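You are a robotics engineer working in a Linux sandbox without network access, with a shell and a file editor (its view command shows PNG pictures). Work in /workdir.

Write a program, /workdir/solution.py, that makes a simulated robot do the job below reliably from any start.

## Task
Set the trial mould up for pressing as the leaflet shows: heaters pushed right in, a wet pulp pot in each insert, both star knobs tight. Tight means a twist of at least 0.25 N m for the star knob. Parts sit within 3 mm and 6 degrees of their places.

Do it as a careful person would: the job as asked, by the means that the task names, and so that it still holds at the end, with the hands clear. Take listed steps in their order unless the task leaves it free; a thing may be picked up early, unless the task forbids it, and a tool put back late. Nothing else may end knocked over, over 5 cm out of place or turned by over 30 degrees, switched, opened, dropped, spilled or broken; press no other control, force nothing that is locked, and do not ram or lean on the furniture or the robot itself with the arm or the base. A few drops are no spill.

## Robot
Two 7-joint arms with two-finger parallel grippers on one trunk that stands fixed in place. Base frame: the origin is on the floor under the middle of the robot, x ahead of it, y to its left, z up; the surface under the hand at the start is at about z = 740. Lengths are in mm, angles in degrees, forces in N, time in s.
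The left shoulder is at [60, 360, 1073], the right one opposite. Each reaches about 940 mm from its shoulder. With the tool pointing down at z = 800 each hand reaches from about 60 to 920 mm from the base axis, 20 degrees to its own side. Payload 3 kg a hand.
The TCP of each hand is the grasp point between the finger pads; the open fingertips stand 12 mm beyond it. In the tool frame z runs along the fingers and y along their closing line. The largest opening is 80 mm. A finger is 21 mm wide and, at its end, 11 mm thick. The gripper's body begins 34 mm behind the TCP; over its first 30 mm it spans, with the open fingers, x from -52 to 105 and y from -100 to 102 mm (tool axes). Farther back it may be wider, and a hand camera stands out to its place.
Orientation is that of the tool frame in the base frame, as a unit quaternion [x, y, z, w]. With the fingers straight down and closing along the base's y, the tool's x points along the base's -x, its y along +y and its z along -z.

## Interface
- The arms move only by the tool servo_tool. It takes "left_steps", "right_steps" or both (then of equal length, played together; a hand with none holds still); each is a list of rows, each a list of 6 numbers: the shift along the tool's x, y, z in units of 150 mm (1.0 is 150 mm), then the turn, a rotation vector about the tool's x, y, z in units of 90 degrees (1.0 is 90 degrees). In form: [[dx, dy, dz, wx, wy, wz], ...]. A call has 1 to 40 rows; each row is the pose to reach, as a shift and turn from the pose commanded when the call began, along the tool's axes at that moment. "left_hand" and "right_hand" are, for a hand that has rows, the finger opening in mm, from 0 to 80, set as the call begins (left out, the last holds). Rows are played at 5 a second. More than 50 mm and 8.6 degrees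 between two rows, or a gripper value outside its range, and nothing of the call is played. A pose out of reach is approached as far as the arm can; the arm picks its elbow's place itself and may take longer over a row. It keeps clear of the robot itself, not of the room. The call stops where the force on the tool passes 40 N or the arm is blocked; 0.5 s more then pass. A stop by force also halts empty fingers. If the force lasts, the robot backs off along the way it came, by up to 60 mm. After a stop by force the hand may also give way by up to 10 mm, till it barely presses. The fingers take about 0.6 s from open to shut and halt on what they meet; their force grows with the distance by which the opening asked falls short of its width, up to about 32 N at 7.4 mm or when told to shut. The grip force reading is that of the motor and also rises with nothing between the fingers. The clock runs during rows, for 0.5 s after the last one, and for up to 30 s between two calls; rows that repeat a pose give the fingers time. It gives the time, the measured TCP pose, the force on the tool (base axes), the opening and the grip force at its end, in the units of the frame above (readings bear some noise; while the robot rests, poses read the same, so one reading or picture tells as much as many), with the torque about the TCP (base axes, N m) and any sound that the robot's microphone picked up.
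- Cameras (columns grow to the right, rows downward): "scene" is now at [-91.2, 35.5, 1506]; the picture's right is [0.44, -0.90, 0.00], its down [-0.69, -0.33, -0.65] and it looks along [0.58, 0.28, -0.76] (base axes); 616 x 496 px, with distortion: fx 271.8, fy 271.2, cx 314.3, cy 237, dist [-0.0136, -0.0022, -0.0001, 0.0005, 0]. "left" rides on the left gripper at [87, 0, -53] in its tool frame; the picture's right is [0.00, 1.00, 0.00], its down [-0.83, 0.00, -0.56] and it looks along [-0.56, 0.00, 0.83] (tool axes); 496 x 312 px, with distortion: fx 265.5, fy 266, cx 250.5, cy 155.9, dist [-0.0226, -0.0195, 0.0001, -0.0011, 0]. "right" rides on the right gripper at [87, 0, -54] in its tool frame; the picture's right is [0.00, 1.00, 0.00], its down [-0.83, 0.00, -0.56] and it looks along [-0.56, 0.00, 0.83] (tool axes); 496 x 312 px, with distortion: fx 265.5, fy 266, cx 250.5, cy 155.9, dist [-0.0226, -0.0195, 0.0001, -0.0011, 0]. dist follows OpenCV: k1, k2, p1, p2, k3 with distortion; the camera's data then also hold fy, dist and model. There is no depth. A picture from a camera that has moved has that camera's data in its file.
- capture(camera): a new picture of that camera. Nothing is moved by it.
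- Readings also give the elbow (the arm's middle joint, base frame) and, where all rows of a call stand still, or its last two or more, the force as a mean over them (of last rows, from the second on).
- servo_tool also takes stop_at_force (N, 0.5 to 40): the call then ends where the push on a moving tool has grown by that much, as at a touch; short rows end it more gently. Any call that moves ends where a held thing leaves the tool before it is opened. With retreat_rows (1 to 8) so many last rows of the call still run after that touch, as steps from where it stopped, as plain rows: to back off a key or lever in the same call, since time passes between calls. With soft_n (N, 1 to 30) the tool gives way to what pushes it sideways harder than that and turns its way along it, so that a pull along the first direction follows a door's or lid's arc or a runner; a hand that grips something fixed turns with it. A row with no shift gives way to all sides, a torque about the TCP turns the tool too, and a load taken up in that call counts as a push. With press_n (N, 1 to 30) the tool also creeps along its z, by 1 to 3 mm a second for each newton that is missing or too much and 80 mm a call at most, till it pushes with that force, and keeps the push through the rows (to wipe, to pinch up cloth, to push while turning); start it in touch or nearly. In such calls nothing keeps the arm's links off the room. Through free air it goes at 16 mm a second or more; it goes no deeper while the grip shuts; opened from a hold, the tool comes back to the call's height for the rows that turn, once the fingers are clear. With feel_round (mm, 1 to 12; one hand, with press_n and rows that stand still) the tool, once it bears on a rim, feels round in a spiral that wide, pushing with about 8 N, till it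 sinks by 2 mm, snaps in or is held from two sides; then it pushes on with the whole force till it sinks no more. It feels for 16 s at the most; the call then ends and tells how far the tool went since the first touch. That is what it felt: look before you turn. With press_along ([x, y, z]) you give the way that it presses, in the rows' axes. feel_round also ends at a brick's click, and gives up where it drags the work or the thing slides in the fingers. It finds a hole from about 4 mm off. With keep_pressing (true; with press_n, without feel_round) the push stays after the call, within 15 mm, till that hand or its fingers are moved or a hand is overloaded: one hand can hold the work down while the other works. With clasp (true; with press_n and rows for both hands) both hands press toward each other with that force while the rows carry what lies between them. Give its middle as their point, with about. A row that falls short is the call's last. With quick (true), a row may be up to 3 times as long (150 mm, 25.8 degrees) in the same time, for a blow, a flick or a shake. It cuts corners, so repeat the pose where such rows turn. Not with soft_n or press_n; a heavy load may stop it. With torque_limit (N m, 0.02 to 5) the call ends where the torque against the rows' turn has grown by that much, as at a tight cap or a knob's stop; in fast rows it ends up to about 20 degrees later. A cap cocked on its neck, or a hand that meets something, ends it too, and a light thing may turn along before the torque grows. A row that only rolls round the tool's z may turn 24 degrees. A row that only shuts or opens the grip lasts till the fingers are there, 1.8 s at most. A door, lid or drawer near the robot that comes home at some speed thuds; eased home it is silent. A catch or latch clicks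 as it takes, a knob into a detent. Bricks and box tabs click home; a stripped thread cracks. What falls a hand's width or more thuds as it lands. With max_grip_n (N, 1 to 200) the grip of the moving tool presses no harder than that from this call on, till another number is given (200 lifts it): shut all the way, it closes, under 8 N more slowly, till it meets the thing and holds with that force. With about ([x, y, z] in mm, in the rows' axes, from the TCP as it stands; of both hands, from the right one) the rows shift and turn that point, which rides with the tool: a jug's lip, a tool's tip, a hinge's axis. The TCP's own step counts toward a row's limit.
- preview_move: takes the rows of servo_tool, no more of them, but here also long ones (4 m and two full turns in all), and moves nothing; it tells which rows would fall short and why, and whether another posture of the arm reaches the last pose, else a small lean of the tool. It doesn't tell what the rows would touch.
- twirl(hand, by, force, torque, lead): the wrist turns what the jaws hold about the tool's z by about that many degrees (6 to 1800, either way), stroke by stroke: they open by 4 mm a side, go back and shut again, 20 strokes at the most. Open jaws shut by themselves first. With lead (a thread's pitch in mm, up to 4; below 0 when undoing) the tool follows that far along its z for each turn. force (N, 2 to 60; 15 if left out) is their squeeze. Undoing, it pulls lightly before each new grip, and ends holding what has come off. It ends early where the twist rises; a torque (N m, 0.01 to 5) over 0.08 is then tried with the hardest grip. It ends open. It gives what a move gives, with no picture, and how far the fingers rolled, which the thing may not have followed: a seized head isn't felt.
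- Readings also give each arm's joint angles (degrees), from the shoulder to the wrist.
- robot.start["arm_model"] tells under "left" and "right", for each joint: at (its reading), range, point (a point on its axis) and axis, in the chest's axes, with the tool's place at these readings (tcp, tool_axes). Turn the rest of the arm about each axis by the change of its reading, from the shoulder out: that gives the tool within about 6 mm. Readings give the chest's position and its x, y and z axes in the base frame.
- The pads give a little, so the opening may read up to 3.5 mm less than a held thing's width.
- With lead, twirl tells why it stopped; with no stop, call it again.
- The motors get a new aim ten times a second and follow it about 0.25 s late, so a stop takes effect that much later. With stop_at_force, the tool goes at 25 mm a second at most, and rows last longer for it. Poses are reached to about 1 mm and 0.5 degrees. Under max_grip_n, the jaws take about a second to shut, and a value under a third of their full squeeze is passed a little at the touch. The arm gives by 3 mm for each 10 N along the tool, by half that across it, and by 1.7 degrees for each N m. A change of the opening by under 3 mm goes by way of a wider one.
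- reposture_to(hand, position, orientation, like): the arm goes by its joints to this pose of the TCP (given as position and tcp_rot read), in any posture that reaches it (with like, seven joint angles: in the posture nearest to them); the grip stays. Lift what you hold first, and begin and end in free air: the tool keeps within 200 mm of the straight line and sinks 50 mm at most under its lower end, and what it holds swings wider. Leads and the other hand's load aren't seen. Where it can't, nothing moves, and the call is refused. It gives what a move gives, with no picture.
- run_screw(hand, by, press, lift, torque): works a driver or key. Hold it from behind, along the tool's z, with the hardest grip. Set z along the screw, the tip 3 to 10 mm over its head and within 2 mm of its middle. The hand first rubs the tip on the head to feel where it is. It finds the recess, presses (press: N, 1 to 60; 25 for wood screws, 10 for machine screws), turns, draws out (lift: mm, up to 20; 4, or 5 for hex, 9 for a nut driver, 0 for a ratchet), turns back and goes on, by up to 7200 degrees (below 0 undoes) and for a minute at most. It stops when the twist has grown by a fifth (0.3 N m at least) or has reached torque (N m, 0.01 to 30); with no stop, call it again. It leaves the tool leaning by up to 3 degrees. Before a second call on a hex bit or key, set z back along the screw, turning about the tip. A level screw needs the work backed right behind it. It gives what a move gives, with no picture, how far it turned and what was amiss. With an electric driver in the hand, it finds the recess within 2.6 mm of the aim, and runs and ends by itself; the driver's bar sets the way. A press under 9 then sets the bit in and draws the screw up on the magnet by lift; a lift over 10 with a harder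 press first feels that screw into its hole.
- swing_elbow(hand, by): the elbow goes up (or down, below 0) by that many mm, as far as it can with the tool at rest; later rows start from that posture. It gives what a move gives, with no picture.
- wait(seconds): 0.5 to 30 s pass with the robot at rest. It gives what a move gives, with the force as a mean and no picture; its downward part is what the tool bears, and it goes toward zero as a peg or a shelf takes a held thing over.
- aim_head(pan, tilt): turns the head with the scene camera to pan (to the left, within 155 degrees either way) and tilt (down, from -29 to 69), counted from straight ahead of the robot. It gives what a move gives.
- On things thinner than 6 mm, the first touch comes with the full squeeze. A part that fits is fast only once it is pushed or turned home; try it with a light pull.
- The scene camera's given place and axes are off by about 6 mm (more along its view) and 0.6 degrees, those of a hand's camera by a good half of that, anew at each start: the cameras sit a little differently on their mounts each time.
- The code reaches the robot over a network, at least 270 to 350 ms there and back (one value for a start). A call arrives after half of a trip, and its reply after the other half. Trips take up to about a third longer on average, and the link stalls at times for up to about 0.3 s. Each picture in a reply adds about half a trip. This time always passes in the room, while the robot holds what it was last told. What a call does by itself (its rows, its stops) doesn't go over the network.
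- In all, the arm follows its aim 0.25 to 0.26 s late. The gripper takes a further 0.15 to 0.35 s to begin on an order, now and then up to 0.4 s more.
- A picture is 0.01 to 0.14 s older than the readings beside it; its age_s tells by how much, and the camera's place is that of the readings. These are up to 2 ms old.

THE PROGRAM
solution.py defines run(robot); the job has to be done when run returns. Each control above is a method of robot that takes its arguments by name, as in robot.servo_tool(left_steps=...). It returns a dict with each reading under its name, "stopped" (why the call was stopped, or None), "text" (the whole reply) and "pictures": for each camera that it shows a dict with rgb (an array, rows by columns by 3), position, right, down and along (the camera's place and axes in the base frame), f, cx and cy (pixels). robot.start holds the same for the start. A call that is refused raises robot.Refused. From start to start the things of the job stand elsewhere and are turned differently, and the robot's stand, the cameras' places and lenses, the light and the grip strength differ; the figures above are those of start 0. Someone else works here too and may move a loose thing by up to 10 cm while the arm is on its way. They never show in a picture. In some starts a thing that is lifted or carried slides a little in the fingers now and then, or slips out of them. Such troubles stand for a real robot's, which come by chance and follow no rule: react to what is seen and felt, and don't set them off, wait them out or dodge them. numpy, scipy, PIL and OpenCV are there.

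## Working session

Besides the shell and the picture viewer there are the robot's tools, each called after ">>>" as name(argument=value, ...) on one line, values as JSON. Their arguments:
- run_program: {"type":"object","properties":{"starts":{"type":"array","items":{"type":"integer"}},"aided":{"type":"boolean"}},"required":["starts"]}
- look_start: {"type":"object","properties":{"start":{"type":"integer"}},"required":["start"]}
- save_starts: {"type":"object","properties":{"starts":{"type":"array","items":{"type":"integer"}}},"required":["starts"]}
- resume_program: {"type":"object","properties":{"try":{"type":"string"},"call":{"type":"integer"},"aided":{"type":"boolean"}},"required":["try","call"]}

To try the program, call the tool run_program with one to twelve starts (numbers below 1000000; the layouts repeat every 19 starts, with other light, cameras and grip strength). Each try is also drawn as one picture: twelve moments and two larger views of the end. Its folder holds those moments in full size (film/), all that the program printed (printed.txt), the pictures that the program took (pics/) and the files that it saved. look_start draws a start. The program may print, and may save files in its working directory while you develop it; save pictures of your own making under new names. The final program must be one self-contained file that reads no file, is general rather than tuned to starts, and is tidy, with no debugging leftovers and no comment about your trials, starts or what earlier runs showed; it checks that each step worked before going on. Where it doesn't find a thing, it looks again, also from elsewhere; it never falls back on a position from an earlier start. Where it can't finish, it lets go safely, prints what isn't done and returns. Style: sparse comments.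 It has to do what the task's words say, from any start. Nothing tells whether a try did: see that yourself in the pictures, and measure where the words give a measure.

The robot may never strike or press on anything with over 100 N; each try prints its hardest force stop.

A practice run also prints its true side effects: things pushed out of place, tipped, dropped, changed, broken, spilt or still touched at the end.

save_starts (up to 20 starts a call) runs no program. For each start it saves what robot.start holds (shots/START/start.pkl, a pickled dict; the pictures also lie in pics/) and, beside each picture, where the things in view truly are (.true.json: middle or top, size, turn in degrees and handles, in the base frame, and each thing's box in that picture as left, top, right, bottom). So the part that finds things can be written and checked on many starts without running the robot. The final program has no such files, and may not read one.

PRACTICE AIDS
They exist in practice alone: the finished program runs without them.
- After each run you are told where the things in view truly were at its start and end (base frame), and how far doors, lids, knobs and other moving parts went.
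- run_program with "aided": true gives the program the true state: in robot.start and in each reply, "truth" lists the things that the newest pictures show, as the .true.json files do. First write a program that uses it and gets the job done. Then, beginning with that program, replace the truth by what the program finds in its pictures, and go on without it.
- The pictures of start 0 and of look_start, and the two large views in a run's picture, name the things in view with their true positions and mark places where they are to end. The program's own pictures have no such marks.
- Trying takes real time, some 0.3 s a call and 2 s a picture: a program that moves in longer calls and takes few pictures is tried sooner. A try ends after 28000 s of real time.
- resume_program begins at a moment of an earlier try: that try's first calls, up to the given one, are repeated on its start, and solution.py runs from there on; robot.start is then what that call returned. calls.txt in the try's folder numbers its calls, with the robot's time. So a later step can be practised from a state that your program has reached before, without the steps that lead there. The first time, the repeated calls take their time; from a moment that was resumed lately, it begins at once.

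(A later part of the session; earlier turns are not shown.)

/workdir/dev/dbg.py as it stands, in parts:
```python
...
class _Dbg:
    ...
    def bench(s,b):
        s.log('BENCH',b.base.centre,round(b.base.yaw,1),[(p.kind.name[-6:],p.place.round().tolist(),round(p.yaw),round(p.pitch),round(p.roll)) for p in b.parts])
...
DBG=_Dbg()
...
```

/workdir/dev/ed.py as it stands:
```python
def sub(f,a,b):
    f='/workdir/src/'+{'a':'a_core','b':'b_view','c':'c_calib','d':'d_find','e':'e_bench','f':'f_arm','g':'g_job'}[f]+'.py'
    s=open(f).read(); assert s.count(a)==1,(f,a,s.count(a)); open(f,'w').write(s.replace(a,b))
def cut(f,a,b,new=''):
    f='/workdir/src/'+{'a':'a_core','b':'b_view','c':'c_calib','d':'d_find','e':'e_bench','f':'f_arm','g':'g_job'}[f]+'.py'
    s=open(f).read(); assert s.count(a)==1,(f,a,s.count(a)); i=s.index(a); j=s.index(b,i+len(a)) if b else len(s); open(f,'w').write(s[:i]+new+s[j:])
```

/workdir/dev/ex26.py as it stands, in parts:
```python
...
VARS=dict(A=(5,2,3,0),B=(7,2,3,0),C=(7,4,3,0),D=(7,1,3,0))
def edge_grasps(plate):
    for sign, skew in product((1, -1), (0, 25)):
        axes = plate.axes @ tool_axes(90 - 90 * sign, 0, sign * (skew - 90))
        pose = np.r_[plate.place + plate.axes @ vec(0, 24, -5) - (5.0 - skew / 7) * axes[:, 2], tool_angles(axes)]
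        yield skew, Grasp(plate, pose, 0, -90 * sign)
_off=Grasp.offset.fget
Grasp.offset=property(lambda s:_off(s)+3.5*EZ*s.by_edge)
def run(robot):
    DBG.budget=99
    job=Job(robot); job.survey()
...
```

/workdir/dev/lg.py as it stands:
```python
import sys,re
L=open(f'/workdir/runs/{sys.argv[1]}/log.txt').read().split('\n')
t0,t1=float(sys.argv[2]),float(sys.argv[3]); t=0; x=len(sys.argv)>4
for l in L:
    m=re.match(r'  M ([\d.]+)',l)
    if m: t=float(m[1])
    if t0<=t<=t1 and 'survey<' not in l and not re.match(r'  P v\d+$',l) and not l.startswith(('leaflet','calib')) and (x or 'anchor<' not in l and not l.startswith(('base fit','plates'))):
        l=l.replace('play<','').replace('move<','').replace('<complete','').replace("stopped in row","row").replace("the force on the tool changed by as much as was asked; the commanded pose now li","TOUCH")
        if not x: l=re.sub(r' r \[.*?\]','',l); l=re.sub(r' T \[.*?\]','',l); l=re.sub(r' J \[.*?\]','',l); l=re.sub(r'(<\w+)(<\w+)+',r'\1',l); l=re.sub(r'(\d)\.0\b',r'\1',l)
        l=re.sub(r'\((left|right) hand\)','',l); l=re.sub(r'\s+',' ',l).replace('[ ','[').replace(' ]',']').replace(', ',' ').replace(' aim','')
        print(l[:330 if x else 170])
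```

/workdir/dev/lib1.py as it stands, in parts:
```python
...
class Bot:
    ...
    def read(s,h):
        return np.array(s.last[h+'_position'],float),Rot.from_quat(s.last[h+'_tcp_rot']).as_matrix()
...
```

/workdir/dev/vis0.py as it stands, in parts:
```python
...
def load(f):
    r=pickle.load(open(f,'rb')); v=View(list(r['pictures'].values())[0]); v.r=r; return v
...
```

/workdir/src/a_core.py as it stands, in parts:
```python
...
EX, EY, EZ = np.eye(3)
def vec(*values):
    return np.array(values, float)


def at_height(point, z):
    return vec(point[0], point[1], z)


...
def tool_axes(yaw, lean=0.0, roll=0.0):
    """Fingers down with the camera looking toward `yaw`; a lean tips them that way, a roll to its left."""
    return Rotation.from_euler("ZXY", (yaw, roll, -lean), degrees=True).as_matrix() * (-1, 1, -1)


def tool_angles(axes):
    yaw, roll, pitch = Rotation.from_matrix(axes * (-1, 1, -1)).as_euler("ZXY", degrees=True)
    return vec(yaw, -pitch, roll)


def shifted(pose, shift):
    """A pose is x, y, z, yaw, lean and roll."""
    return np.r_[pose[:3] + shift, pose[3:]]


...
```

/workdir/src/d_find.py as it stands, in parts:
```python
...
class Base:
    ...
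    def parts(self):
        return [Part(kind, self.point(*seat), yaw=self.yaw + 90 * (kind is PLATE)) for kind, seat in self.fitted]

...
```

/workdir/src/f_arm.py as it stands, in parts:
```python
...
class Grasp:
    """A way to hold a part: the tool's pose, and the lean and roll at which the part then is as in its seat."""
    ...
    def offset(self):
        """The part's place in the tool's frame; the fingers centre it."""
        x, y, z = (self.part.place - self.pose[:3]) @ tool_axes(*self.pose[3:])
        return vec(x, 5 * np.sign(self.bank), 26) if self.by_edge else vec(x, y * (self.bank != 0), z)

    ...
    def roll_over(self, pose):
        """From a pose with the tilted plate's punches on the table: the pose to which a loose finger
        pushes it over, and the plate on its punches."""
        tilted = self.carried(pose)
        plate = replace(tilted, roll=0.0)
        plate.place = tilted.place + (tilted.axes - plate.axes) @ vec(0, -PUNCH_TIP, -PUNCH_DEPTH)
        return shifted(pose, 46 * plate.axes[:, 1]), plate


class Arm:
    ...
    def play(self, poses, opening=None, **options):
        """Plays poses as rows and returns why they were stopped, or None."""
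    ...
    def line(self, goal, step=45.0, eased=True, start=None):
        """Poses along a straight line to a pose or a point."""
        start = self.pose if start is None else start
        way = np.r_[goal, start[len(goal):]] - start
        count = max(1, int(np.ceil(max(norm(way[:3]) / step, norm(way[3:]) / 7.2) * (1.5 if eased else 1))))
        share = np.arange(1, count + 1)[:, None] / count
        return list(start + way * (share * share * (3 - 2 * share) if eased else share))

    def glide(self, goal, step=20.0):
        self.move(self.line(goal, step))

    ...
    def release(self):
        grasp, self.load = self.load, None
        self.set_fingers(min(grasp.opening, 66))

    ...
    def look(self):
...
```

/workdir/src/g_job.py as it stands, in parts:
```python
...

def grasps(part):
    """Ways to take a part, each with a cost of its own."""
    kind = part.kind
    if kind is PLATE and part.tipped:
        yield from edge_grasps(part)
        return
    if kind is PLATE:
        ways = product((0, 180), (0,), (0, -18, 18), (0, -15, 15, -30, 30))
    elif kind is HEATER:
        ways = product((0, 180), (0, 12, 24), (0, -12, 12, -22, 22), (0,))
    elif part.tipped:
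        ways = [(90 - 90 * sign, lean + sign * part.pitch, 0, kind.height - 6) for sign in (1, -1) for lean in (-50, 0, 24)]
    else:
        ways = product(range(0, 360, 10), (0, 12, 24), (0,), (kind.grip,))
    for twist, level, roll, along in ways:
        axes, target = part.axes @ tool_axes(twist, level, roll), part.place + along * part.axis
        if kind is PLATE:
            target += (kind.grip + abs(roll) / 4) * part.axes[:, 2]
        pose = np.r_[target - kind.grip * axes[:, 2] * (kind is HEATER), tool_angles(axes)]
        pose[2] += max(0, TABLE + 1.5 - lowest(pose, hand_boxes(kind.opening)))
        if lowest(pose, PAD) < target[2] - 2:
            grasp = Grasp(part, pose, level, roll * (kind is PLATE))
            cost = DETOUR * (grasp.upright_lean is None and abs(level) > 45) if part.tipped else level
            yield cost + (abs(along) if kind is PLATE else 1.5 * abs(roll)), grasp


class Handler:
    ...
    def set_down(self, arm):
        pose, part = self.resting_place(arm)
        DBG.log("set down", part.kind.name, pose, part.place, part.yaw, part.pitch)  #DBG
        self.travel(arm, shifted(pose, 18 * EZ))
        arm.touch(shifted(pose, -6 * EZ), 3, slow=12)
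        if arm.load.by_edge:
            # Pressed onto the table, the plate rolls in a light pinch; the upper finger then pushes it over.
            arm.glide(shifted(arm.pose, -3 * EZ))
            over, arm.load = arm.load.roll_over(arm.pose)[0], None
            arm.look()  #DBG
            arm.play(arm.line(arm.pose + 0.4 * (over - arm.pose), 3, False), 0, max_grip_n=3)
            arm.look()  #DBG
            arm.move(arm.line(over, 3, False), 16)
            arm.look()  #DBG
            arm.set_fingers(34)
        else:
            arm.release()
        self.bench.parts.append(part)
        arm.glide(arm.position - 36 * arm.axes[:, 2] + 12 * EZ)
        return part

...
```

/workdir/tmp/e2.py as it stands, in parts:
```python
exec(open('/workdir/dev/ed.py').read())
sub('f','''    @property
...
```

>>> run_program(starts=[43,53,24], aided=true)

```text
start 43: the program crashed; ended at 265 s after 134 calls; force stops 0; side effects: none; picture: runs/039_start43/film.png
truly, at the start (base frame, mm): cartridge heater middle [423.0, 38.0, 764.0], turned -100.0 degrees; cavity insert middle [411.0, 327.0, 760.0], turned 149.0 degrees; wet pulp pot middle [488.0, 440.0, 756.0], turned -82.0 degrees; cartridge heater middle [413.0, -19.0, 764.0], turned -100.0 degrees; cavity insert middle [394.0, 446.0, 760.0], turned 118.0 degrees; wet pulp pot middle [564.0, 476.0, 756.0], turned -116.0 degrees; cartridge heater middle [403.0, -76.0, 764.0], turned -100.0 degrees; cavity insert middle [381.0, 635.0, 760.0], turned -178.0 degrees; wet pulp pot middle [578.0, 602.0, 756.0], turned 9.0 degrees; heat sensor middle [672.0, 97.0, 759.0], turned 75.0 degrees; punch plate middle [707.0, 523.0, 759.0], turned 80.0 degrees; stop sleeve middle [518.0, 70.0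, 758.0], turned 26.0 degrees; stop sleeve middle [380.0, 170.0, 758.0], turned 42.0 degrees; star knob middle [615.0, -71.0, 749.0], turned 93.0 degrees; star knob middle [659.0, -144.0, 749.0], turned 132.0 degrees; mould base middle [555.0, 250.0, 794.0], turned -90.0 degrees
truly, at the end (base frame, mm): cartridge heater middle [423.0, 38.0, 764.0], turned -100.0 degrees; cavity insert middle [411.0, 327.0, 760.0], turned 149.0 degrees; wet pulp pot middle [488.0, 440.0, 756.0], turned -82.0 degrees; cartridge heater middle [413.0, -19.0, 764.0], turned -100.0 degrees; cavity insert middle [394.0, 446.0, 760.0], turned 118.0 degrees; wet pulp pot middle [564.0, 476.0, 756.0], turned -116.0 degrees; cartridge heater middle [403.0, -76.0, 764.0], turned -100.0 degrees; heat sensor middle [672.0, 97.0, 759.0], turned 75.0 degrees; punch plate middle [519.0, 778.0, 760.0], turned 170.0 degrees; stop sleeve middle [518.0, 70.0, 758.0], turned 26.0 degrees; stop sleeve middle [380.0, 170.0, 758.0], turned 42.0 degrees; star knob middle [615.0, -71.0, 749.0], turned 93.0 degrees; star knob middle [659.0, -144.0, 749.0], turned 132.0 degrees; white plate rest middle [654.0, 492.0, 758.0], turned -90.0 degrees; white sensor block middle [445.0, -160.0, 749.0], turned -90.0 degrees
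A F 0.0 4.4 w [11.3, -2.1, 7.0, 12.4, 1.2, 4.6] [34, 19, 0] [0]
B F 0.6 11.4 w [12.4, 0.5, 8.0, 13.6, 2.3, 2.6] [31, 15, 0] [0]
C F -0.9 12.0 w [11.7, -1.4, 8.7, 13.8, 0.8, 4.6] [32, 16, 0] [0]
Traceback (most recent call last):
  File "solution.py", line 1806, in run
    arm.move(arm.line(shifted(arm.pose,32*h+(pre-3)*EZ),step,False),16); t1+=tr(job,arm)
    ~~~~~~~~^^^^^^^^^^^^^^^^^^^^^^^^^^^^^^^^^^^^^^^^^^^^^^^^^^^^^^^^^^^
  File "solution.py", line 1152, in move
    raise Setback(f"the {self.name} arm stopped: {stopped}")
<run_path>.Setback: the left arm stopped: stopped in row 7 (left hand): the held thing left the tool; the commanded pose is now the measured one

start 53: the program crashed; ended at 106 s after 48 calls; force stops 0; side effects: mo punch is still touched; picture: runs/039_start53/film.png
truly, at the start (base frame, mm): cartridge heater middle [362.0, -31.0, 764.0], turned -82.0 degrees; cavity insert middle [387.0, 268.0, 760.0], turned -56.0 degrees; wet pulp pot middle [489.0, 377.0, 756.0], turned 51.0 degrees; cartridge heater middle [369.0, -89.0, 764.0], turned -82.0 degrees; cavity insert middle [372.0, 380.0, 760.0], turned -144.0 degrees; wet pulp pot middle [421.0, 472.0, 756.0], turned 160.0 degrees; cartridge heater middle [377.0, -146.0, 764.0], turned -82.0 degrees; cavity insert middle [511.0, 646.0, 760.0], turned 128.0 degrees; wet pulp pot middle [417.0, 585.0, 756.0], turned 10.0 degrees; heat sensor middle [660.0, 5.0, 759.0], turned 6.0 degrees; punch plate middle [642.0, 447.0, 758.0], turned -105.0 degrees; stop sleeve middle [709.0, -184.0, 758.0], turned -125.0 degrees; stop sleeve middle [580.0, -56.0, 758.0], turned -150.0 degrees; star knob middle [485.0, -220.0, 749.0], turned 162.0 degrees; star knob middle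 [551.0, -241.0, 749.0], turned 121.0 degrees; mould leaflet middle [828.0, 123.0, 873.0], turned -97.0 degrees
truly, at the end (base frame, mm): cartridge heater middle [362.0, -31.0, 764.0], turned -82.0 degrees; cavity insert middle [387.0, 268.0, 760.0], turned -56.0 degrees; wet pulp pot middle [489.0, 377.0, 756.0], turned 51.0 degrees; cartridge heater middle [369.0, -89.0, 764.0], turned -82.0 degrees; cavity insert middle [372.0, 380.0, 760.0], turned -144.0 degrees; wet pulp pot middle [421.0, 472.0, 756.0], turned 160.0 degrees; cartridge heater middle [377.0, -146.0, 764.0], turned -82.0 degrees; cavity insert middle [503.0, 648.0, 760.0], turned 130.0 degrees; wet pulp pot middle [417.0, 585.0, 756.0], turned 10.0 degrees; heat sensor middle [660.0, 5.0, 759.0], turned 6.0 degrees; punch plate middle [726.0, 595.0, 799.0], turned -105.0 degrees; stop sleeve middle [709.0, -184.0, 758.0], turned -125.0 degrees; stop sleeve middle [580.0, -56.0, 758.0], turned -150.0 degrees; star knob middle [485.0, -220.0, 749.0], turned 162.0 degrees; star knob middle [551.0, -241.0, 749.0], turned 121.0 degrees; rubber mallet middle [865.0, 570.0, 769.0], turned -98.0 degrees
A F 0.6 3.6 w [10.7, -1.3, 5.5, 12.2, 0.5, 4.4] [38, 22, 0] [0]
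Traceback (most recent call last):
  File "solution.py", line 1815, in run
    arm.glide(np.r_[arm.pose[:5],35*s]); arm.touch(at_height(arm.pose,765),3); arm.set_fingers(80)
    ~~~~~~~~~^^^^^^^^^^^^^^^^^^^^^^^^^^
  File "solution.py", line 1163, in glide
    self.move(self.line(goal, step))
    ~~~~~~~~~^^^^^^^^^^^^^^^^^^^^^^^
  File "solution.py", line 1152, in move
    raise Setback(f"the {self.name} arm stopped: {stopped}")
<run_path>.Setback: the left arm stopped: it fell short

start 24: the program crashed; ended at 150 s after 68 calls; force stops 0; side effects: mo punch is still touched; picture: runs/039_start24/film.png
truly, at the start (base frame, mm): cartridge heater middle [423.0, 38.0, 764.0], turned -100.0 degrees; cavity insert middle [411.0, 327.0, 760.0], turned 149.0 degrees; wet pulp pot middle [488.0, 440.0, 756.0], turned -82.0 degrees; cartridge heater middle [413.0, -19.0, 764.0], turned -100.0 degrees; cavity insert middle [394.0, 446.0, 760.0], turned 118.0 degrees; wet pulp pot middle [564.0, 476.0, 756.0], turned -116.0 degrees; cartridge heater middle [403.0, -76.0, 764.0], turned -100.0 degrees; cavity insert middle [381.0, 635.0, 760.0], turned -178.0 degrees; wet pulp pot middle [578.0, 602.0, 756.0], turned 9.0 degrees; heat sensor middle [672.0, 97.0, 759.0], turned 75.0 degrees; punch plate middle [707.0, 523.0, 759.0], turned 80.0 degrees; stop sleeve middle [518.0, 70.0, 758.0], turned 26.0 degrees; stop sleeve middle [380.0, 170.0, 758.0], turned 42.0 degrees; star knob middle [615.0, -71.0, 749.0], turned 93.0 degrees; star knob middle [659.0, -144.0, 749.0], turned 132.0 degrees; mould base middle [555.0, 250.0, 794.0], turned -90.0 degrees
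truly, at the end (base frame, mm): cartridge heater middle [423.0, 38.0, 764.0], turned -100.0 degrees; cavity insert middle [411.0, 327.0, 760.0], turned 149.0 degrees; wet pulp pot middle [488.0, 440.0, 756.0], turned -82.0 degrees; cartridge heater middle [413.0, -19.0, 764.0], turned -100.0 degrees; cavity insert middle [394.0, 446.0, 760.0], turned 118.0 degrees; wet pulp pot middle [564.0, 476.0, 756.0], turned -116.0 degrees; cartridge heater middle [403.0, -76.0, 764.0], turned -100.0 degrees; cavity insert middle [381.0, 635.0, 760.0], turned -178.0 degrees; wet pulp pot middle [578.0, 602.0, 756.0], turned 9.0 degrees; heat sensor middle [672.0, 97.0, 759.0], turned 75.0 degrees; punch plate middle [512.0, 721.0, 760.0], turned 80.0 degrees; stop sleeve middle [518.0, 70.0, 758.0], turned 26.0 degrees; stop sleeve middle [380.0, 170.0, 758.0], turned 42.0 degrees; star knob middle [615.0, -71.0, 749.0], turned 93.0 degrees; star knob middle [659.0, -144.0, 749.0], turned 132.0 degrees; white plate rest middle [654.0, 492.0, 758.0], turned -90.0 degrees
A F -0.2 8.2 w [11.6, -0.7, 4.6, 12.8, 1.1, 2.5] [33, 19, 0] [0]
Traceback (most recent call last):
  File "solution.py", line 1806, in run
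    arm.move(arm.line(shifted(arm.pose,32*h+(pre-3)*EZ),step,False),16); t1+=tr(job,arm)
    ~~~~~~~~^^^^^^^^^^^^^^^^^^^^^^^^^^^^^^^^^^^^^^^^^^^^^^^^^^^^^^^^^^^
  File "solution.py", line 1152, in move
    raise Setback(f"the {self.name} arm stopped: {stopped}")
<run_path>.Setback: the left arm stopped: stopped in row 5 (left hand): the held thing left the tool; the commanded pose is now the measured one
```

```bash
cd /workdir && cat > tmp/e.py <<'E'
exec(open('/workdir/dev/ed.py').read())
cut('g','def edge_grasps(plate):','def grasps(part):','''def edge_grasps(plate):
    """Ways to pinch the upper edge of a tipped plate over its middle punch, which turns it parallel to the pads."""
    for sign, skew in product((1, -1), (0, 25)):
        axes = plate.axes @ tool_axes(90 - 90 * sign, 0, sign * (skew - 90))
        pose = np.r_[plate.place + plate.axes @ vec(0, 24, -5) - (5 - skew / 7) * axes[:, 2], tool_angles(axes)]
        yield skew, Grasp(plate, pose, 0, -90 * sign)


''')
sub('f','5 * np.sign(self.bank), 26)','5 * np.sign(self.bank), 29.5)')
sub('f','''        """From a pose with the tilted plate's punches on the table: the pose to which a loose finger
        pushes it over, and the plate on its punches."""''','''        """From a pose with the tilted plate's punches on the table: the pose in which the hand is past it
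        after drawing it upright, and the plate on its punches."""''')
sub('f','shifted(pose, 46 * plate.axes[:, 1])','shifted(pose, 56 * plate.axes[:, 1] - 3 * EZ)')
cut('g','''        if arm.load.by_edge:
''','        self.bench.parts.append(part)','''        if arm.load.by_edge:
            # Pressed onto the table so that it doesn't slide, the plate rolls upright in a light pinch.
            past, arm.load = arm.load.roll_over(arm.pose)[0], None
            arm.glide(shifted(arm.pose, -6 * EZ))
            arm.look()  #DBG
            arm.play(arm.line(at_height((arm.pose + past) / 2, arm.pose[2]), 3, False), 0, max_grip_n=2)
            arm.look()  #DBG
            arm.play(arm.line(past, 3, False), 16)
            arm.look()  #DBG
            arm.glide(past)
        else:
            arm.release()
''')
E
python3 tmp/e.py; python3 dev/lg.py 039_start53 60 200 | cut -c1-130
```

```text
 M 60.6 l travel<pick [614. 453.6 853.6] -105 -0 24 d [1.2 -0.3 0.1] F [-0.2 -0.2 0.6] w 28.7 0.1 
 P v013 plate [642 447 758] y-105 t65 e rest [570 450 758] y-90 t0
sight punch plate [659.78 442.77 765.55] [1.64 0.41 -0.01] 0.97 [75.09 0.01 64.35]
grasp left punch plate [643.29 447.16 789.53 -104.91 -0. 25.65] 0 63
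 M 62.9 l pick [619.9 453.4 840.] -105 0 26 d [-0.7 -1.3 -0.4] F [-0.1 -0.4 0.4] w 28.7 0.1 
 M 66.3 l touch<pick [643.3 447.2 789.5] -105 0 26 d [0.4 0.2 -1.1] F [-0.6 1.1 0.2] w 28.7 0 
 M 68.3 l grip<pick [643.3 447.2 789.5] -105 0 26 d [-0.5 -1. 1.4] F [1.6 0.2 2.3] w 9.8 29.3 
 P v014 plate [643 446 758] y-105 t65
 M 73.9 l travel [744. 592. 810.4] -105 0 43 d [0.8 -0.2 -0.9] F [0.1 -0.6 -4.4] w 9.8 30 
 M 76.6 l touch [744. 592. 786.4] -105 0 43 d [-0.2 -0.8 6.] F [0.4 0 -2.7] w 9.8 30.1 ['row 9 : TOUCH']
 M 77.6 l glide [744. 592. 787.4] -105 0 43 d [1.1 0. 4.6] F [-0.9 -1 3.6] w 9.8 30.7 
 M 79.3 l play [732.4 595.1 787.4] -105 0 43 d [1.4 -0.6 5.1] F [0.8 -2.2 5.5] w 10.7 3 
 M 81.9 l play [720.8 598.2 787.4] -105 0 43 d [0.7 -0.8 2.5] F [-0.9 -1.4 4.4] w 12.2 4.3 
 M 85.5 l move [689.9 606.4 789.4] -105 0 43 d [-0.6 -0.3 -1.6] F [0.5 0.4 0.1] w 16.5 0 
 M 87.7 l set_fingers [689.9 606.4 789.4] -105 0 43 d [-0.6 -0.1 -1.7] F [-0.1 0.1 0] w 28.2 0.1 
 M 89.4 l glide [652.5 616.3 804.] -105 0 43 d [0.6 0.9 0.8] F [2.1 0 1.1] w 28.2 0 
 M 90.8 l glide [652.5 616.3 844.] -105 0 43 d [1.1 0.6 -0.6] F [-0.5 0.2 -0.1] w 28.2 0 
SAY A F 0.6 3.6 w [10.7 -1.3 5.5 12.2 0.5 4.4] [38 22 0] [0]
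 M 95 l travel [736.4 594.8 880.] -105 0 0 d [-0.2 -0.5 0.4] F [0.4 0.3 0.2] w 28.2 0 
 M 98.3 l travel [732. 594. 800.] -105 0 0 d [-0.5 -0.2 0.5] F [-0.2 0.2 0.9] w 62.2 0 
 M 99.7 l glide [732. 594. 772.5] -105 0 0 d [0.1 -0.7 0.5] F [-0.5 0.2 0.4] w 62.2 0.2 
 M 101.6 l set_fingers [732. 594. 772.5] -105 0 0 d [0.1 -0.4 0.7] F [0.4 -0.1 0.8] w 47.8 30.3 
 M 103 l glide<rise [732. 594. 810.] -105 0 0 d [-0.2 0.6 0.] F [0.2 0.4 -3.5] w 47.8 29.8 
 M 105.6 l glide [732. 594. 810.] -105 0 -35 d [-0.3 -1.9 0.8] F [0.3 -0.5 -4.7] w 47.8 29.7 ['left hand out of reach approached a
```

```bash
cd /workdir; wc -l src/*.py; cat src/a_core.py
```

```text
   87 src/a_core.py
  216 src/b_view.py
   56 src/c_calib.py
  409 src/d_find.py
  214 src/e_bench.py
  243 src/f_arm.py
  514 src/g_job.py
 1739 total
"""Sets the trial mould up for pressing, in the leaflet's order: heaters, sensor,
inserts, pots, stop sleeves, punch plate, star knobs. Millimetres and degrees."""
from dataclasses import dataclass, replace
from itertools import product

import cv2
import numpy as np
from scipy import ndimage
from scipy.optimize import least_squares
from scipy.spatial.transform import Rotation

TABLE = 740.0
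EX, EY, EZ = np.eye(3)


def vec(*values):
    return np.array(values, float)


def at_height(point, z):
    return vec(point[0], point[1], z)


def norm(v):
    return float(np.linalg.norm(v))


def wrap(angle, period=360.0):
    return (angle + period / 2) % period - period / 2


def turn(rotvec):
    return Rotation.from_rotvec(rotvec, degrees=True).as_matrix()


def rotvec(matrix):
    return Rotation.from_matrix(matrix).as_rotvec(degrees=True)


def heading(yaw):
    return vec(np.cos(np.radians(yaw)), np.sin(np.radians(yaw)), 0)


def bearing(v):
    return float(np.degrees(np.arctan2(v[1], v[0])))


def tool_axes(yaw, lean=0.0, roll=0.0):
    """Fingers down with the camera looking toward `yaw`; a lean tips them that way, a roll to its left."""
    return Rotation.from_euler("ZXY", (yaw, roll, -lean), degrees=True).as_matrix() * (-1, 1, -1)


def tool_angles(axes):
    yaw, roll, pitch = Rotation.from_matrix(axes * (-1, 1, -1)).as_euler("ZXY", degrees=True)
    return vec(yaw, -pitch, roll)


def shifted(pose, shift):
    """A pose is x, y, z, yaw, lean and roll."""
    return np.r_[pose[:3] + shift, pose[3:]]


def circle(centre, radius, n, u=EX, v=EY):
    """Points on a circle, and their tangents."""
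    a = np.arange(n)[:, None] * 2 * np.pi / n
    return centre + radius * (np.cos(a) * u + np.sin(a) * v), np.cos(a) * v - np.sin(a) * u


def segment(a, b, n):
    a, b = vec(*a), vec(*b)
    return a + (np.arange(n)[:, None] + 0.5) / n * (b - a), np.tile((b - a) / norm(b - a), (n, 1))


def join(curves):
    return np.vstack([c[0] for c in curves]), np.vstack([c[1] for c in curves])


def corners(low, high):
    return np.array([(x, y, z) for x in (low[0], high[0]) for y in (low[1], high[1])
                     for z in (low[2], high[2])], float)


def drum(foot, radius, height):
    ring = circle(foot, radius, 16)[0]
    return np.vstack([ring, ring + height * EZ])
```

```bash
cd /workdir; ls src dev tmp | head -150; cat dev/dbg.py; cat dev/build.py; cat dev/ex22.py
```

```text
dev:
build.py
dbg.py
ed.py
ex1.py
ex10.py
ex11.py
ex12.py
ex13.py
ex14.py
ex15.py
ex16.py
ex17.py
ex18.py
ex19.py
ex2.py
ex20.py
ex21.py
ex22.py
ex23.py
ex24.py
ex25.py
ex26.py
ex3.py
ex4.py
ex5.py
ex6.py
ex7.py
ex8.py
ex9.py
ld.py
lg.py
lgl.py
lib0.py
lib1.py
mont.py
pr.py
show.py
st.py
vis0.py

src:
a_core.py
b_view.py
c_calib.py
d_find.py
e_bench.py
f_arm.py
g_job.py

tmp:
B19.pkl
B20.pkl
B21.pkl
B22.pkl
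B23.pkl
B24.pkl
B25.pkl
B26.pkl
B27.pkl
B28.pkl
a.png
a1.py
a2.py
b.png
b_020_start20.pkl
b_023_start32.pkl
b_023_start35.pkl
b_023_start36.pkl
ba.py
ba2.py
ba3.py
ba_poses.pkl
ba_poses2.pkl
c.png
d.png
e.py
e1.py
e2.py
f1.py
f2.py
f3.py
f4.py
f5.py
f6.py
f7.py
h1.py
h2.py
h3.py
h4.py
heater_close.pkl
kin.py
l0.py
l1.py
l2.py
l800.png
l870.png
l940.png
lanes.py
lay.py
layouts.pkl
m.png
m1.png
m2.png
mounts.pkl
ov0.png
ov1.png
ov2.png
ov3.png
p1.py
p2.py
p3.py
s1.py
s2.py
s3.py
show.py
slide.py
smoke.py
sv_020_start20.pkl
sv_020_start24.pkl
sv_029_start34.pkl
sv_035_start20.pkl
sv_035_start24.pkl
sv_035_start34.pkl
t1.py
t2.py
t3.py
t4.py
trk.py
trk2.py
import pickle, time
class _Dbg:
    def __init__(s): s.n=0; s.truth=None; s.quiet=False; s.budget=10
    def log(s,*a):
        with open('log.txt','a') as f: print(*a,file=f)
    def move(s,a):
        r=a.reply; p,R=a.measured; s.clock=r['clock']
        extra=[l[:110] for l in r['text'].split('\n') if l and not l.startswith(('left_','right_','chest','head','clock','left joints','right joints','stops so far'))]
        import sys
        f=sys._getframe(2); names=[]
        while f and len(names)<4 and f.f_code.co_name!='run': names.append(f.f_code.co_name); f=f.f_back
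        s.log(f"  M {r['clock']:.1f} {a.name[0]} {'<'.join(names)} aim",np.round(a.position,1),f"{a.pose[3]:.0f} {a.pose[4]:.0f} {a.pose[5]:.0f} d",np.round(p-a.position,1),'r',np.round(rotvec(R@a.axes.T),1),'F',a.reading('contact_force'),'T',a.reading('wrist_torque'),'w',a.width,a.reading('gripper_force'),'J',np.round(a.reading('joint angles')).astype(int).tolist(),extra or '')
    def picture(s,a,r):
        s.n+=1; s.truth=r.get('truth')
        pic=dict(r['pictures'][a.name]); pic['rgb']=cv2.imencode('.png',pic['rgb'][:,:,::-1])[1].tobytes()
        pickle.dump(dict(pic=pic,truth=s.truth,hand=a.name,aim=(a.position,a.axes,a.pose[3],a.pose[4]),anchored=a.anchored,measured=a.measured,width=a.width,mount=a.mount,tint=a.tint,load=a.load and a.load.part.kind.name,clock=a.reply['clock']),open(f'v{s.n:03d}.pkl','wb'))
        s.log(f"  P v{s.n:03d}",*[f"{t['name'][-6:]} {t['centre']} y{t['yaw']:.0f} t{t['tilt']}" for t in (s.truth or []) if norm((vec(*t['centre'])-a.position)[:2])<45])
    def bench(s,b):
        s.log('BENCH',b.base.centre,round(b.base.yaw,1),[(p.kind.name[-6:],p.place.round().tolist(),round(p.yaw),round(p.pitch),round(p.roll)) for p in b.parts])
    def setback(s,e):
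        s.log('SETBACK',e); print(f"{s.clock:.0f} SB",str(e)[:70]); s.budget-=1
        if s.budget<0: raise RuntimeError('dev budget')
DBG=_Dbg()
np.set_printoptions(precision=2,suppress=True,linewidth=200)
import glob,sys,re
final='final' in sys.argv
text=''.join(open(f).read() for f in sorted(glob.glob('/workdir/src/*.py')))
extra=[a for a in sys.argv[1:] if a.endswith('.py')]
if final:
    text=''.join(l for l in text.splitlines(True) if '#DBG' not in l)
else:
    text+='\n'+open('/workdir/dev/dbg.py').read()+''.join(open(e).read() for e in extra)
open('/workdir/solution.py','w').write(text.rstrip()+'\n')
compile(text,'solution.py','exec')

def tr(job,arm,name):
    r=job.robot.capture(camera=arm.name); DBG.picture(arm,r)
    return [(t['centre'],t['yaw'],t['tilt']) for t in r['truth'] if t['name']==name and norm(vec(*t['centre'])-arm.position)<110]
def say(*a): DBG.log('SAY',*a)

def run(robot):
    job=Job(robot); job.survey()
    p=job.bench.loose(PLATE)
    if p and p[0].tipped:
        arm=job.pick(p); job.set_down(arm); say('end',tr(job,arm,'punch plate')); return
    loose=job.bench.loose; every=job.present
    job.present=lambda kind,parts=None: every(kind,[p for p in loose(kind) if p.tipped])
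    for kind in (SENSOR,INSERT,POT,SLEEVE):
        print(kind.name,job.persist(job.advance,kind))
```

```bash
cd /workdir; cat src/b_view.py src/c_calib.py
```

```text
# ---------------------------------------------------------------- pictures

def edge_field(tone, blur):
    """Edge strength (0 to 1) and doubled gradient angle, as complex numbers."""
    down, across = np.gradient(cv2.GaussianBlur(tone, (0, 0), blur), axis=(0, 1))
    field = ((down + 1j * across) ** 2).sum(-1)
    return (field / (np.abs(field) + 0.03 ** 2)).astype(np.complex64)


class View:
    """A hand camera's picture, placed by the tool's pose and the camera's mount."""

    def __init__(self, picture, tcp, axes, opening, mount):
        self.rgb = cv2.GaussianBlur(picture["rgb"].astype(np.float32), (0, 0), 0.5)
        self.height, self.width = self.rgb.shape[:2]
        self.focal = vec(picture["f"], picture.get("fy", picture["f"]))
        self.middle = vec(picture["cx"], picture["cy"])
        self.dist = picture.get("dist", [0.0] * 5)
        self.tcp, self.tool, self.opening = tcp, axes, opening
        self.place(mount)

    def place(self, mount):
        self.eye = self.tcp + self.tool @ mount[0]
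        self.axes = self.tool @ mount[1]
        self.clear = np.ones((self.height, self.width), np.uint8)
        for side in (-1, 1):
            for inner, outer, back, front in ((0, 16, -14, 13), (4, 29, -36, -8)):
                box = corners((-11.5, side * (self.opening / 2 + inner - 1), back),
                              (11.5, side * (self.opening / 2 + outer), front))
                self.paint(self.clear, self.tcp + box @ self.tool.T)

    def set_tint(self, tint):
        """Lightness, and redness and blueness against green, all relative to the table."""
        red, green, blue = np.moveaxis(np.log(self.rgb + 6) - tint.astype(np.float32), -1, 0)
        self.tone = np.dstack([green, red - green, blue - green])
        self.fields = [np.dstack([f.real, f.imag]) for f in (edge_field(self.tone, blur) for blur in (0.7, 1.4))]

    def support(self, points, tangents):
        """How well the picture's edges run along a model's (1 at best), and the share in sight."""
        pixels = self.project(points)
        du, dv = (self.project(points + 0.2 * tangents) - pixels).T
        doubled = 2 * np.arctan2(du, dv)
        field = self.fields[norm(points[0] - self.eye) < 190]
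        agreement = -(self.sample(field, pixels) * np.c_[np.cos(doubled), np.sin(doubled)]).sum(1)
        facing = tangents.any(1)
        seen = self.sees(points) & facing
        return agreement[seen].sum() / max(seen.sum(), 1), seen.sum() / max(facing.sum(), 1)

    def paint(self, mask, solid, value=0):
        hull = cv2.convexHull(np.clip(self.project(solid), -2000, 2000).astype(np.int32))
        cv2.fillConvexPoly(mask, hull, value)

    def project(self, points):
        q = (points - self.eye) @ self.axes
        depth = np.maximum(q[..., 2], 1.0)
        x, y = q[..., 0] / depth, q[..., 1] / depth
        k1, k2, p1, p2, k3 = self.dist
        r2 = np.minimum(x * x + y * y, 1.6)
        gain = 1 + r2 * (k1 + r2 * (k2 + r2 * k3))
        u = x * gain + 2 * p1 * x * y + p2 * (r2 + 2 * x * x)
        v = y * gain + p1 * (r2 + 2 * y * y) + 2 * p2 * x * y
        return np.stack([u, v], -1) * self.focal + self.middle

    def ray(self, pixel):
        matrix = np.array([[self.focal[0], 0, self.middle[0]], [0, self.focal[1], self.middle[1]], [0, 0, 1]])
        x, y = cv2.undistortPoints(vec(*pixel).reshape(1, 1, 2), matrix, vec(*self.dist)).ravel()
        return self.axes @ vec(x, y, 1)

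    def on_level(self, pixel, z):
        ray = self.ray(pixel)
        return self.eye + ray * (z - self.eye[2]) / min(ray[2], -1e-3)

    def sample(self, image, pixels, smooth=cv2.INTER_LINEAR):
        flat = pixels.ndim == 2
        grid = np.clip(pixels[None] if flat else pixels, -9, 2000).astype(np.float32)
        out = cv2.remap(image, grid[..., 0], grid[..., 1], smooth, borderMode=cv2.BORDER_REPLICATE)
        return out[0] if flat else out

    def sees(self, points, mask=None):
        pixels = self.project(points)
        inside = (pixels > 2).all(-1) & (pixels < (self.width - 3, self.height - 3)).all(-1)
        return inside & (self.sample(self.clear if mask is None else mask, pixels, cv2.INTER_NEAREST) > 0)

    def colour(self, points):
        return self.sample(self.rgb, self.project(points))

    def edges(self, points, tangents, reach):
        """The picture's edges within `reach` pixels of model edges: places, normals, validity."""
        pixels = self.project(points)
        along = self.project(points + 0.2 * tangents) - pixels
        along /= np.linalg.norm(along, axis=1, keepdims=True) + 1e-9
        normal = np.c_[-along[:, 1], along[:, 0]]
        offsets = np.arange(-reach - 1, reach + 1.01, 0.25)
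        line = pixels[:, None] + offsets[:, None] * normal[:, None]
        profile = sum(self.sample(self.rgb, line + k * along[:, None], cv2.INTER_CUBIC) for k in (-0.7, 0, 0.7)) / 3
        slope = np.linalg.norm(profile[:, 4:] - profile[:, :-4], axis=2)
        offsets = offsets[2:-2]
        peaks = (slope[:, 1:-1] >= slope[:, :-2]) & (slope[:, 1:-1] > slope[:, 2:])
        score = slope[:, 1:-1] * peaks * np.exp(-0.5 * (offsets[1:-1] / reach) ** 2)
        rows, best = np.arange(len(points)), score.argmax(1) + 1
        before, peak, after = slope[rows, best - 1], slope[rows, best], slope[rows, best + 1]
        shift = offsets[best] + 0.125 * (before - after) / np.minimum(before - 2 * peak + after, -1e-6)
        return pixels + shift[:, None] * normal, normal, score.max(1) > 5


def fit_edges(views, model, guess, spread, reaches=(4, 2, 1.5), masks=None):
    """Moves a model's edges onto the pictures' edges.

    model(view, parameters) gives points and tangents (zero where hidden); spread is the guess's uncertainty.
    Returns the parameters, the share of the visible edges that fit, and their number."""
    guess = vec(*guess)
    best, share, count = guess, 0.0, 0
    for reach in reaches:
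        matches, visible = [], 0
        for i, view in enumerate(views):
            points, tangents = model(view, best)
            found, normal, valid = view.edges(points, tangents, reach)
            seen = view.sees(points, masks and masks[i]) & tangents.any(1)
            visible += seen.sum()
            matches.append((view, valid & seen, found[valid & seen], normal[valid & seen]))
        if sum(len(m[2]) for m in matches) < 6:
            return best, 0.0, 0

        def misfit(p):
            return np.concatenate([((view.project(model(view, p)[0][used]) - found) * normal).sum(1)
                                   for view, used, found, normal in matches])

        def cost(p):
            error, scale = misfit(p), 0.3 * reach
            robust = np.sign(error) * scale * np.sqrt(np.log1p((error / scale) ** 2))
            return np.r_[robust, (p - guess) / spread]

        best = guess + least_squares(lambda d: cost(guess + d), best - guess, max_nfev=15).x
        count = int((np.abs(misfit(best)) < 1.0).sum())
        share = count / visible
    return best, share, count


def table_tint(views):
    points = Grid(vec(560, 250, TABLE), (180, 420), 8).points
    tones = np.log(np.vstack([view.colour(points)[view.sees(points)] for view in views]) + 6)
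    return np.median(tones - tones[:, 1:2], axis=0) + np.median(tones[:, 1])


COLOURS = {
    "table": lambda light, red, blue: (abs(red + blue) < 0.10) & (abs(red - blue) < 0.08),
    "brass": lambda light, red, blue: (red - blue > 0.33) & (blue < -0.14) | (light > 0.55) & (blue < -0.06) & (red > -0.05),
    "pulp": lambda light, red, blue: (abs(red - 0.17) < 0.07) & (abs(blue) < 0.045) & (light > -0.4),
    "beige": lambda light, red, blue: (abs(red - 0.17) < 0.08) & (abs(red - blue - 0.23) < 0.08),
    "blue": lambda light, red, blue: (blue > 0.2) & (blue - red > 0.3),
    "green": lambda light, red, blue: (red < -0.17) & (blue < -0.12),
    "red": lambda light, red, blue: (red > 0.33) & (blue > -0.1),
    "pale": lambda light, red, blue: (abs(red - 0.13) < 0.09) & (abs(blue - 0.08) < 0.1) & (red + blue > 0.11) & (light > -0.35),
    "steel": lambda light, red, blue: (abs(red - 0.11) < 0.09) & (blue > 0.03) & (blue < 0.2) & (red - blue < 0.07),
    "black": lambda light, red, blue: (light < -0.2) & (red + blue > 0.07) & (abs(red - blue) < 0.25),
}


def coloured(tone, colour):
    return COLOURS[colour](*np.moveaxis(tone, -1, 0))


class Grid:
    """Level raster, with x along its rows and y along its columns."""

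    def __init__(self, centre, half, step):
        self.step = step
        x, y = (c + np.arange(-h, h + 1e-6, step) for c, h in zip(centre, np.broadcast_to(half, 2)))
        self.points = np.stack(np.broadcast_arrays(x[:, None], y[None], centre[2]), -1).astype(float)

    def total(self, field, offsets, weights=None):
        """At each cell, the weighted sum of a field over a pattern of offsets."""
        cells = np.rint(offsets[:, :2] / self.step).astype(int)
        rim = np.abs(cells).max()
        padded = np.pad(field, rim)
        rows, columns = field.shape
        out = np.zeros_like(field)
        for k, (i, j) in enumerate(cells + rim):
            part = padded[i:i + rows, j:j + columns]
            out += part if weights is None else part * weights[k]
        return out

    def peaks(self, score, least, apart):
        size = 2 * int(apart / self.step) + 1
        cells = np.argwhere((score >= least) & (score == ndimage.maximum_filter(score, size)))
        return sorted(map(tuple, cells), key=lambda cell: -score[cell])


class Level:
    """A picture laid out on a level plane, where patterns of edges and colours are sought."""

    def __init__(self, view, grid):
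        self.grid = grid
        self.seen = view.sees(grid.points).astype(np.float32)
        self.tone = view.sample(view.tone, view.project(grid.points))
        self.edge = self.seen * edge_field(self.tone, 0.9)

    def blank(self, view, solid):
        """Leaves out what a known solid covers."""
        mask = np.ones_like(view.clear)
        view.paint(mask, solid)
        outside = view.sees(self.grid.points, mask)
        self.seen *= outside
        self.edge *= outside

    def edge_score(self, points, tangents):
        """How well edges run along the pattern (1 at best), and the share of it in sight."""
        weights = (-(tangents[:, 0] - 1j * tangents[:, 1]) ** 2).astype(np.complex64)
        seen = self.grid.total(self.seen, points)
        return self.grid.total(self.edge, points, weights).real / np.maximum(seen, 1), seen / len(points)

    def colour_score(self, points, colour):
        hits = self.grid.total(coloured(self.tone, colour) * self.seen, points)
        return hits / np.maximum(self.grid.total(self.seen, points), 1)


NOMINAL_MOUNT = (vec(86.6, 0, -53.5), turn(-34.3 * EY) @ np.c_[EY, -EX, EZ])
PAD_FACE, PAD_TIP, PAD_BACK, PAD_OUTER, FINGER_OUTER = 9.0, 10.5, -4.7, 9.4, 14.4


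def finger_edges(opening, extra):
    edges = []
    for side in (-1, 1):
        def point(out, z):
            return PAD_FACE, side * (opening / 2 + extra + out), z
        edges += [segment(point(PAD_OUTER, PAD_BACK + 3), point(PAD_OUTER, PAD_TIP - 2), 8),
                  segment(point(FINGER_OUTER, PAD_BACK + 3), point(FINGER_OUTER, PAD_TIP - 2), 5),
                  segment(point(2.5, PAD_TIP), point(PAD_OUTER - 1, PAD_TIP), 7),
                  segment(point(6.5, PAD_BACK), point(PAD_OUTER - 1, PAD_BACK), 3)]
    return join(edges)


def rough_camera_shift(views):
    """Slides a pattern of dark pads and light fingers over the pictures."""
    y, z = np.meshgrid(np.arange(-80, 80.1, 0.5), np.arange(-22, 32.1, 0.5))
    plane = np.stack([np.full_like(y, PAD_FACE), y, z], -1)
    sums = [cv2.integral(np.log(view.colour(view.tcp + plane @ view.tool.T).mean(-1) + 10)) for view in views]
    dy, dz = np.meshgrid(np.arange(-11, 11.1, 0.5), np.arange(-13, 13.1, 0.5))

    def contrast(table, opening, stretch):
        def mean(y0, y1, z0, z1):
            a, b = (np.rint((v + dy + 80) * 2).astype(int) for v in np.sort((opening / 2 + vec(y0, y1)) * stretch))
            c, d = (np.rint((v + dz + 22) * 2).astype(int) for v in (z0, z1))
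            return (table[d, b] - table[d, a] - table[c, b] + table[c, a]) / ((b - a) * (d - c))
        low, high = PAD_BACK, PAD_TIP
        return (2 * (mean(10, 14, low + 1, high - 1) - mean(6, 9.5, low + 1, high - 1))
                + mean(7, 9.5, low - 3, low - 0.5) - mean(7, 9.5, low + 0.5, low + 3)
                + np.maximum(mean(2, 9, high + 0.5, high + 3) - mean(2, 9, high - 3, high - 0.5), 0))

    scales = np.arange(0.88, 1.121, 0.01)
    scores = np.array([sum(contrast(table, view.opening, side * scale) for view, table in zip(views, sums)
                           for side in (-1, 1)) for scale in scales])
    k, row, column = np.unravel_index(scores.argmax(), scores.shape)
    pad = vec(PAD_FACE, 0, (PAD_TIP + PAD_BACK) / 2)
    return (pad - NOMINAL_MOUNT[0]) - (pad + vec(0, dy[row, column], dz[row, column]) - NOMINAL_MOUNT[0]) / scales[k]


def calibrate(views):
    """The camera's true mount, from the fingers in pictures placed with the nominal one."""
    place, axes = NOMINAL_MOUNT

    def model(view, p):
        points, tangents = finger_edges(view.opening, p[6])
        back = turn(p[3:6])
        return view.tcp + (place + (points - place - p[:3]) @ back) @ view.tool.T, tangents @ back @ view.tool.T

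    p, share, _ = fit_edges(views, model, np.r_[rough_camera_shift(views), 0, 0, 0, 0],
                            vec(3, 3, 3, 0.3, 0.3, 0.3, 0.1), (3, 2, 1.5), [np.ones_like(v.clear) for v in views])
    DBG.log("calib", p, share)  #DBG
    return (place + p[:3], turn(p[3:6]) @ axes) if share > 0.6 else None
```

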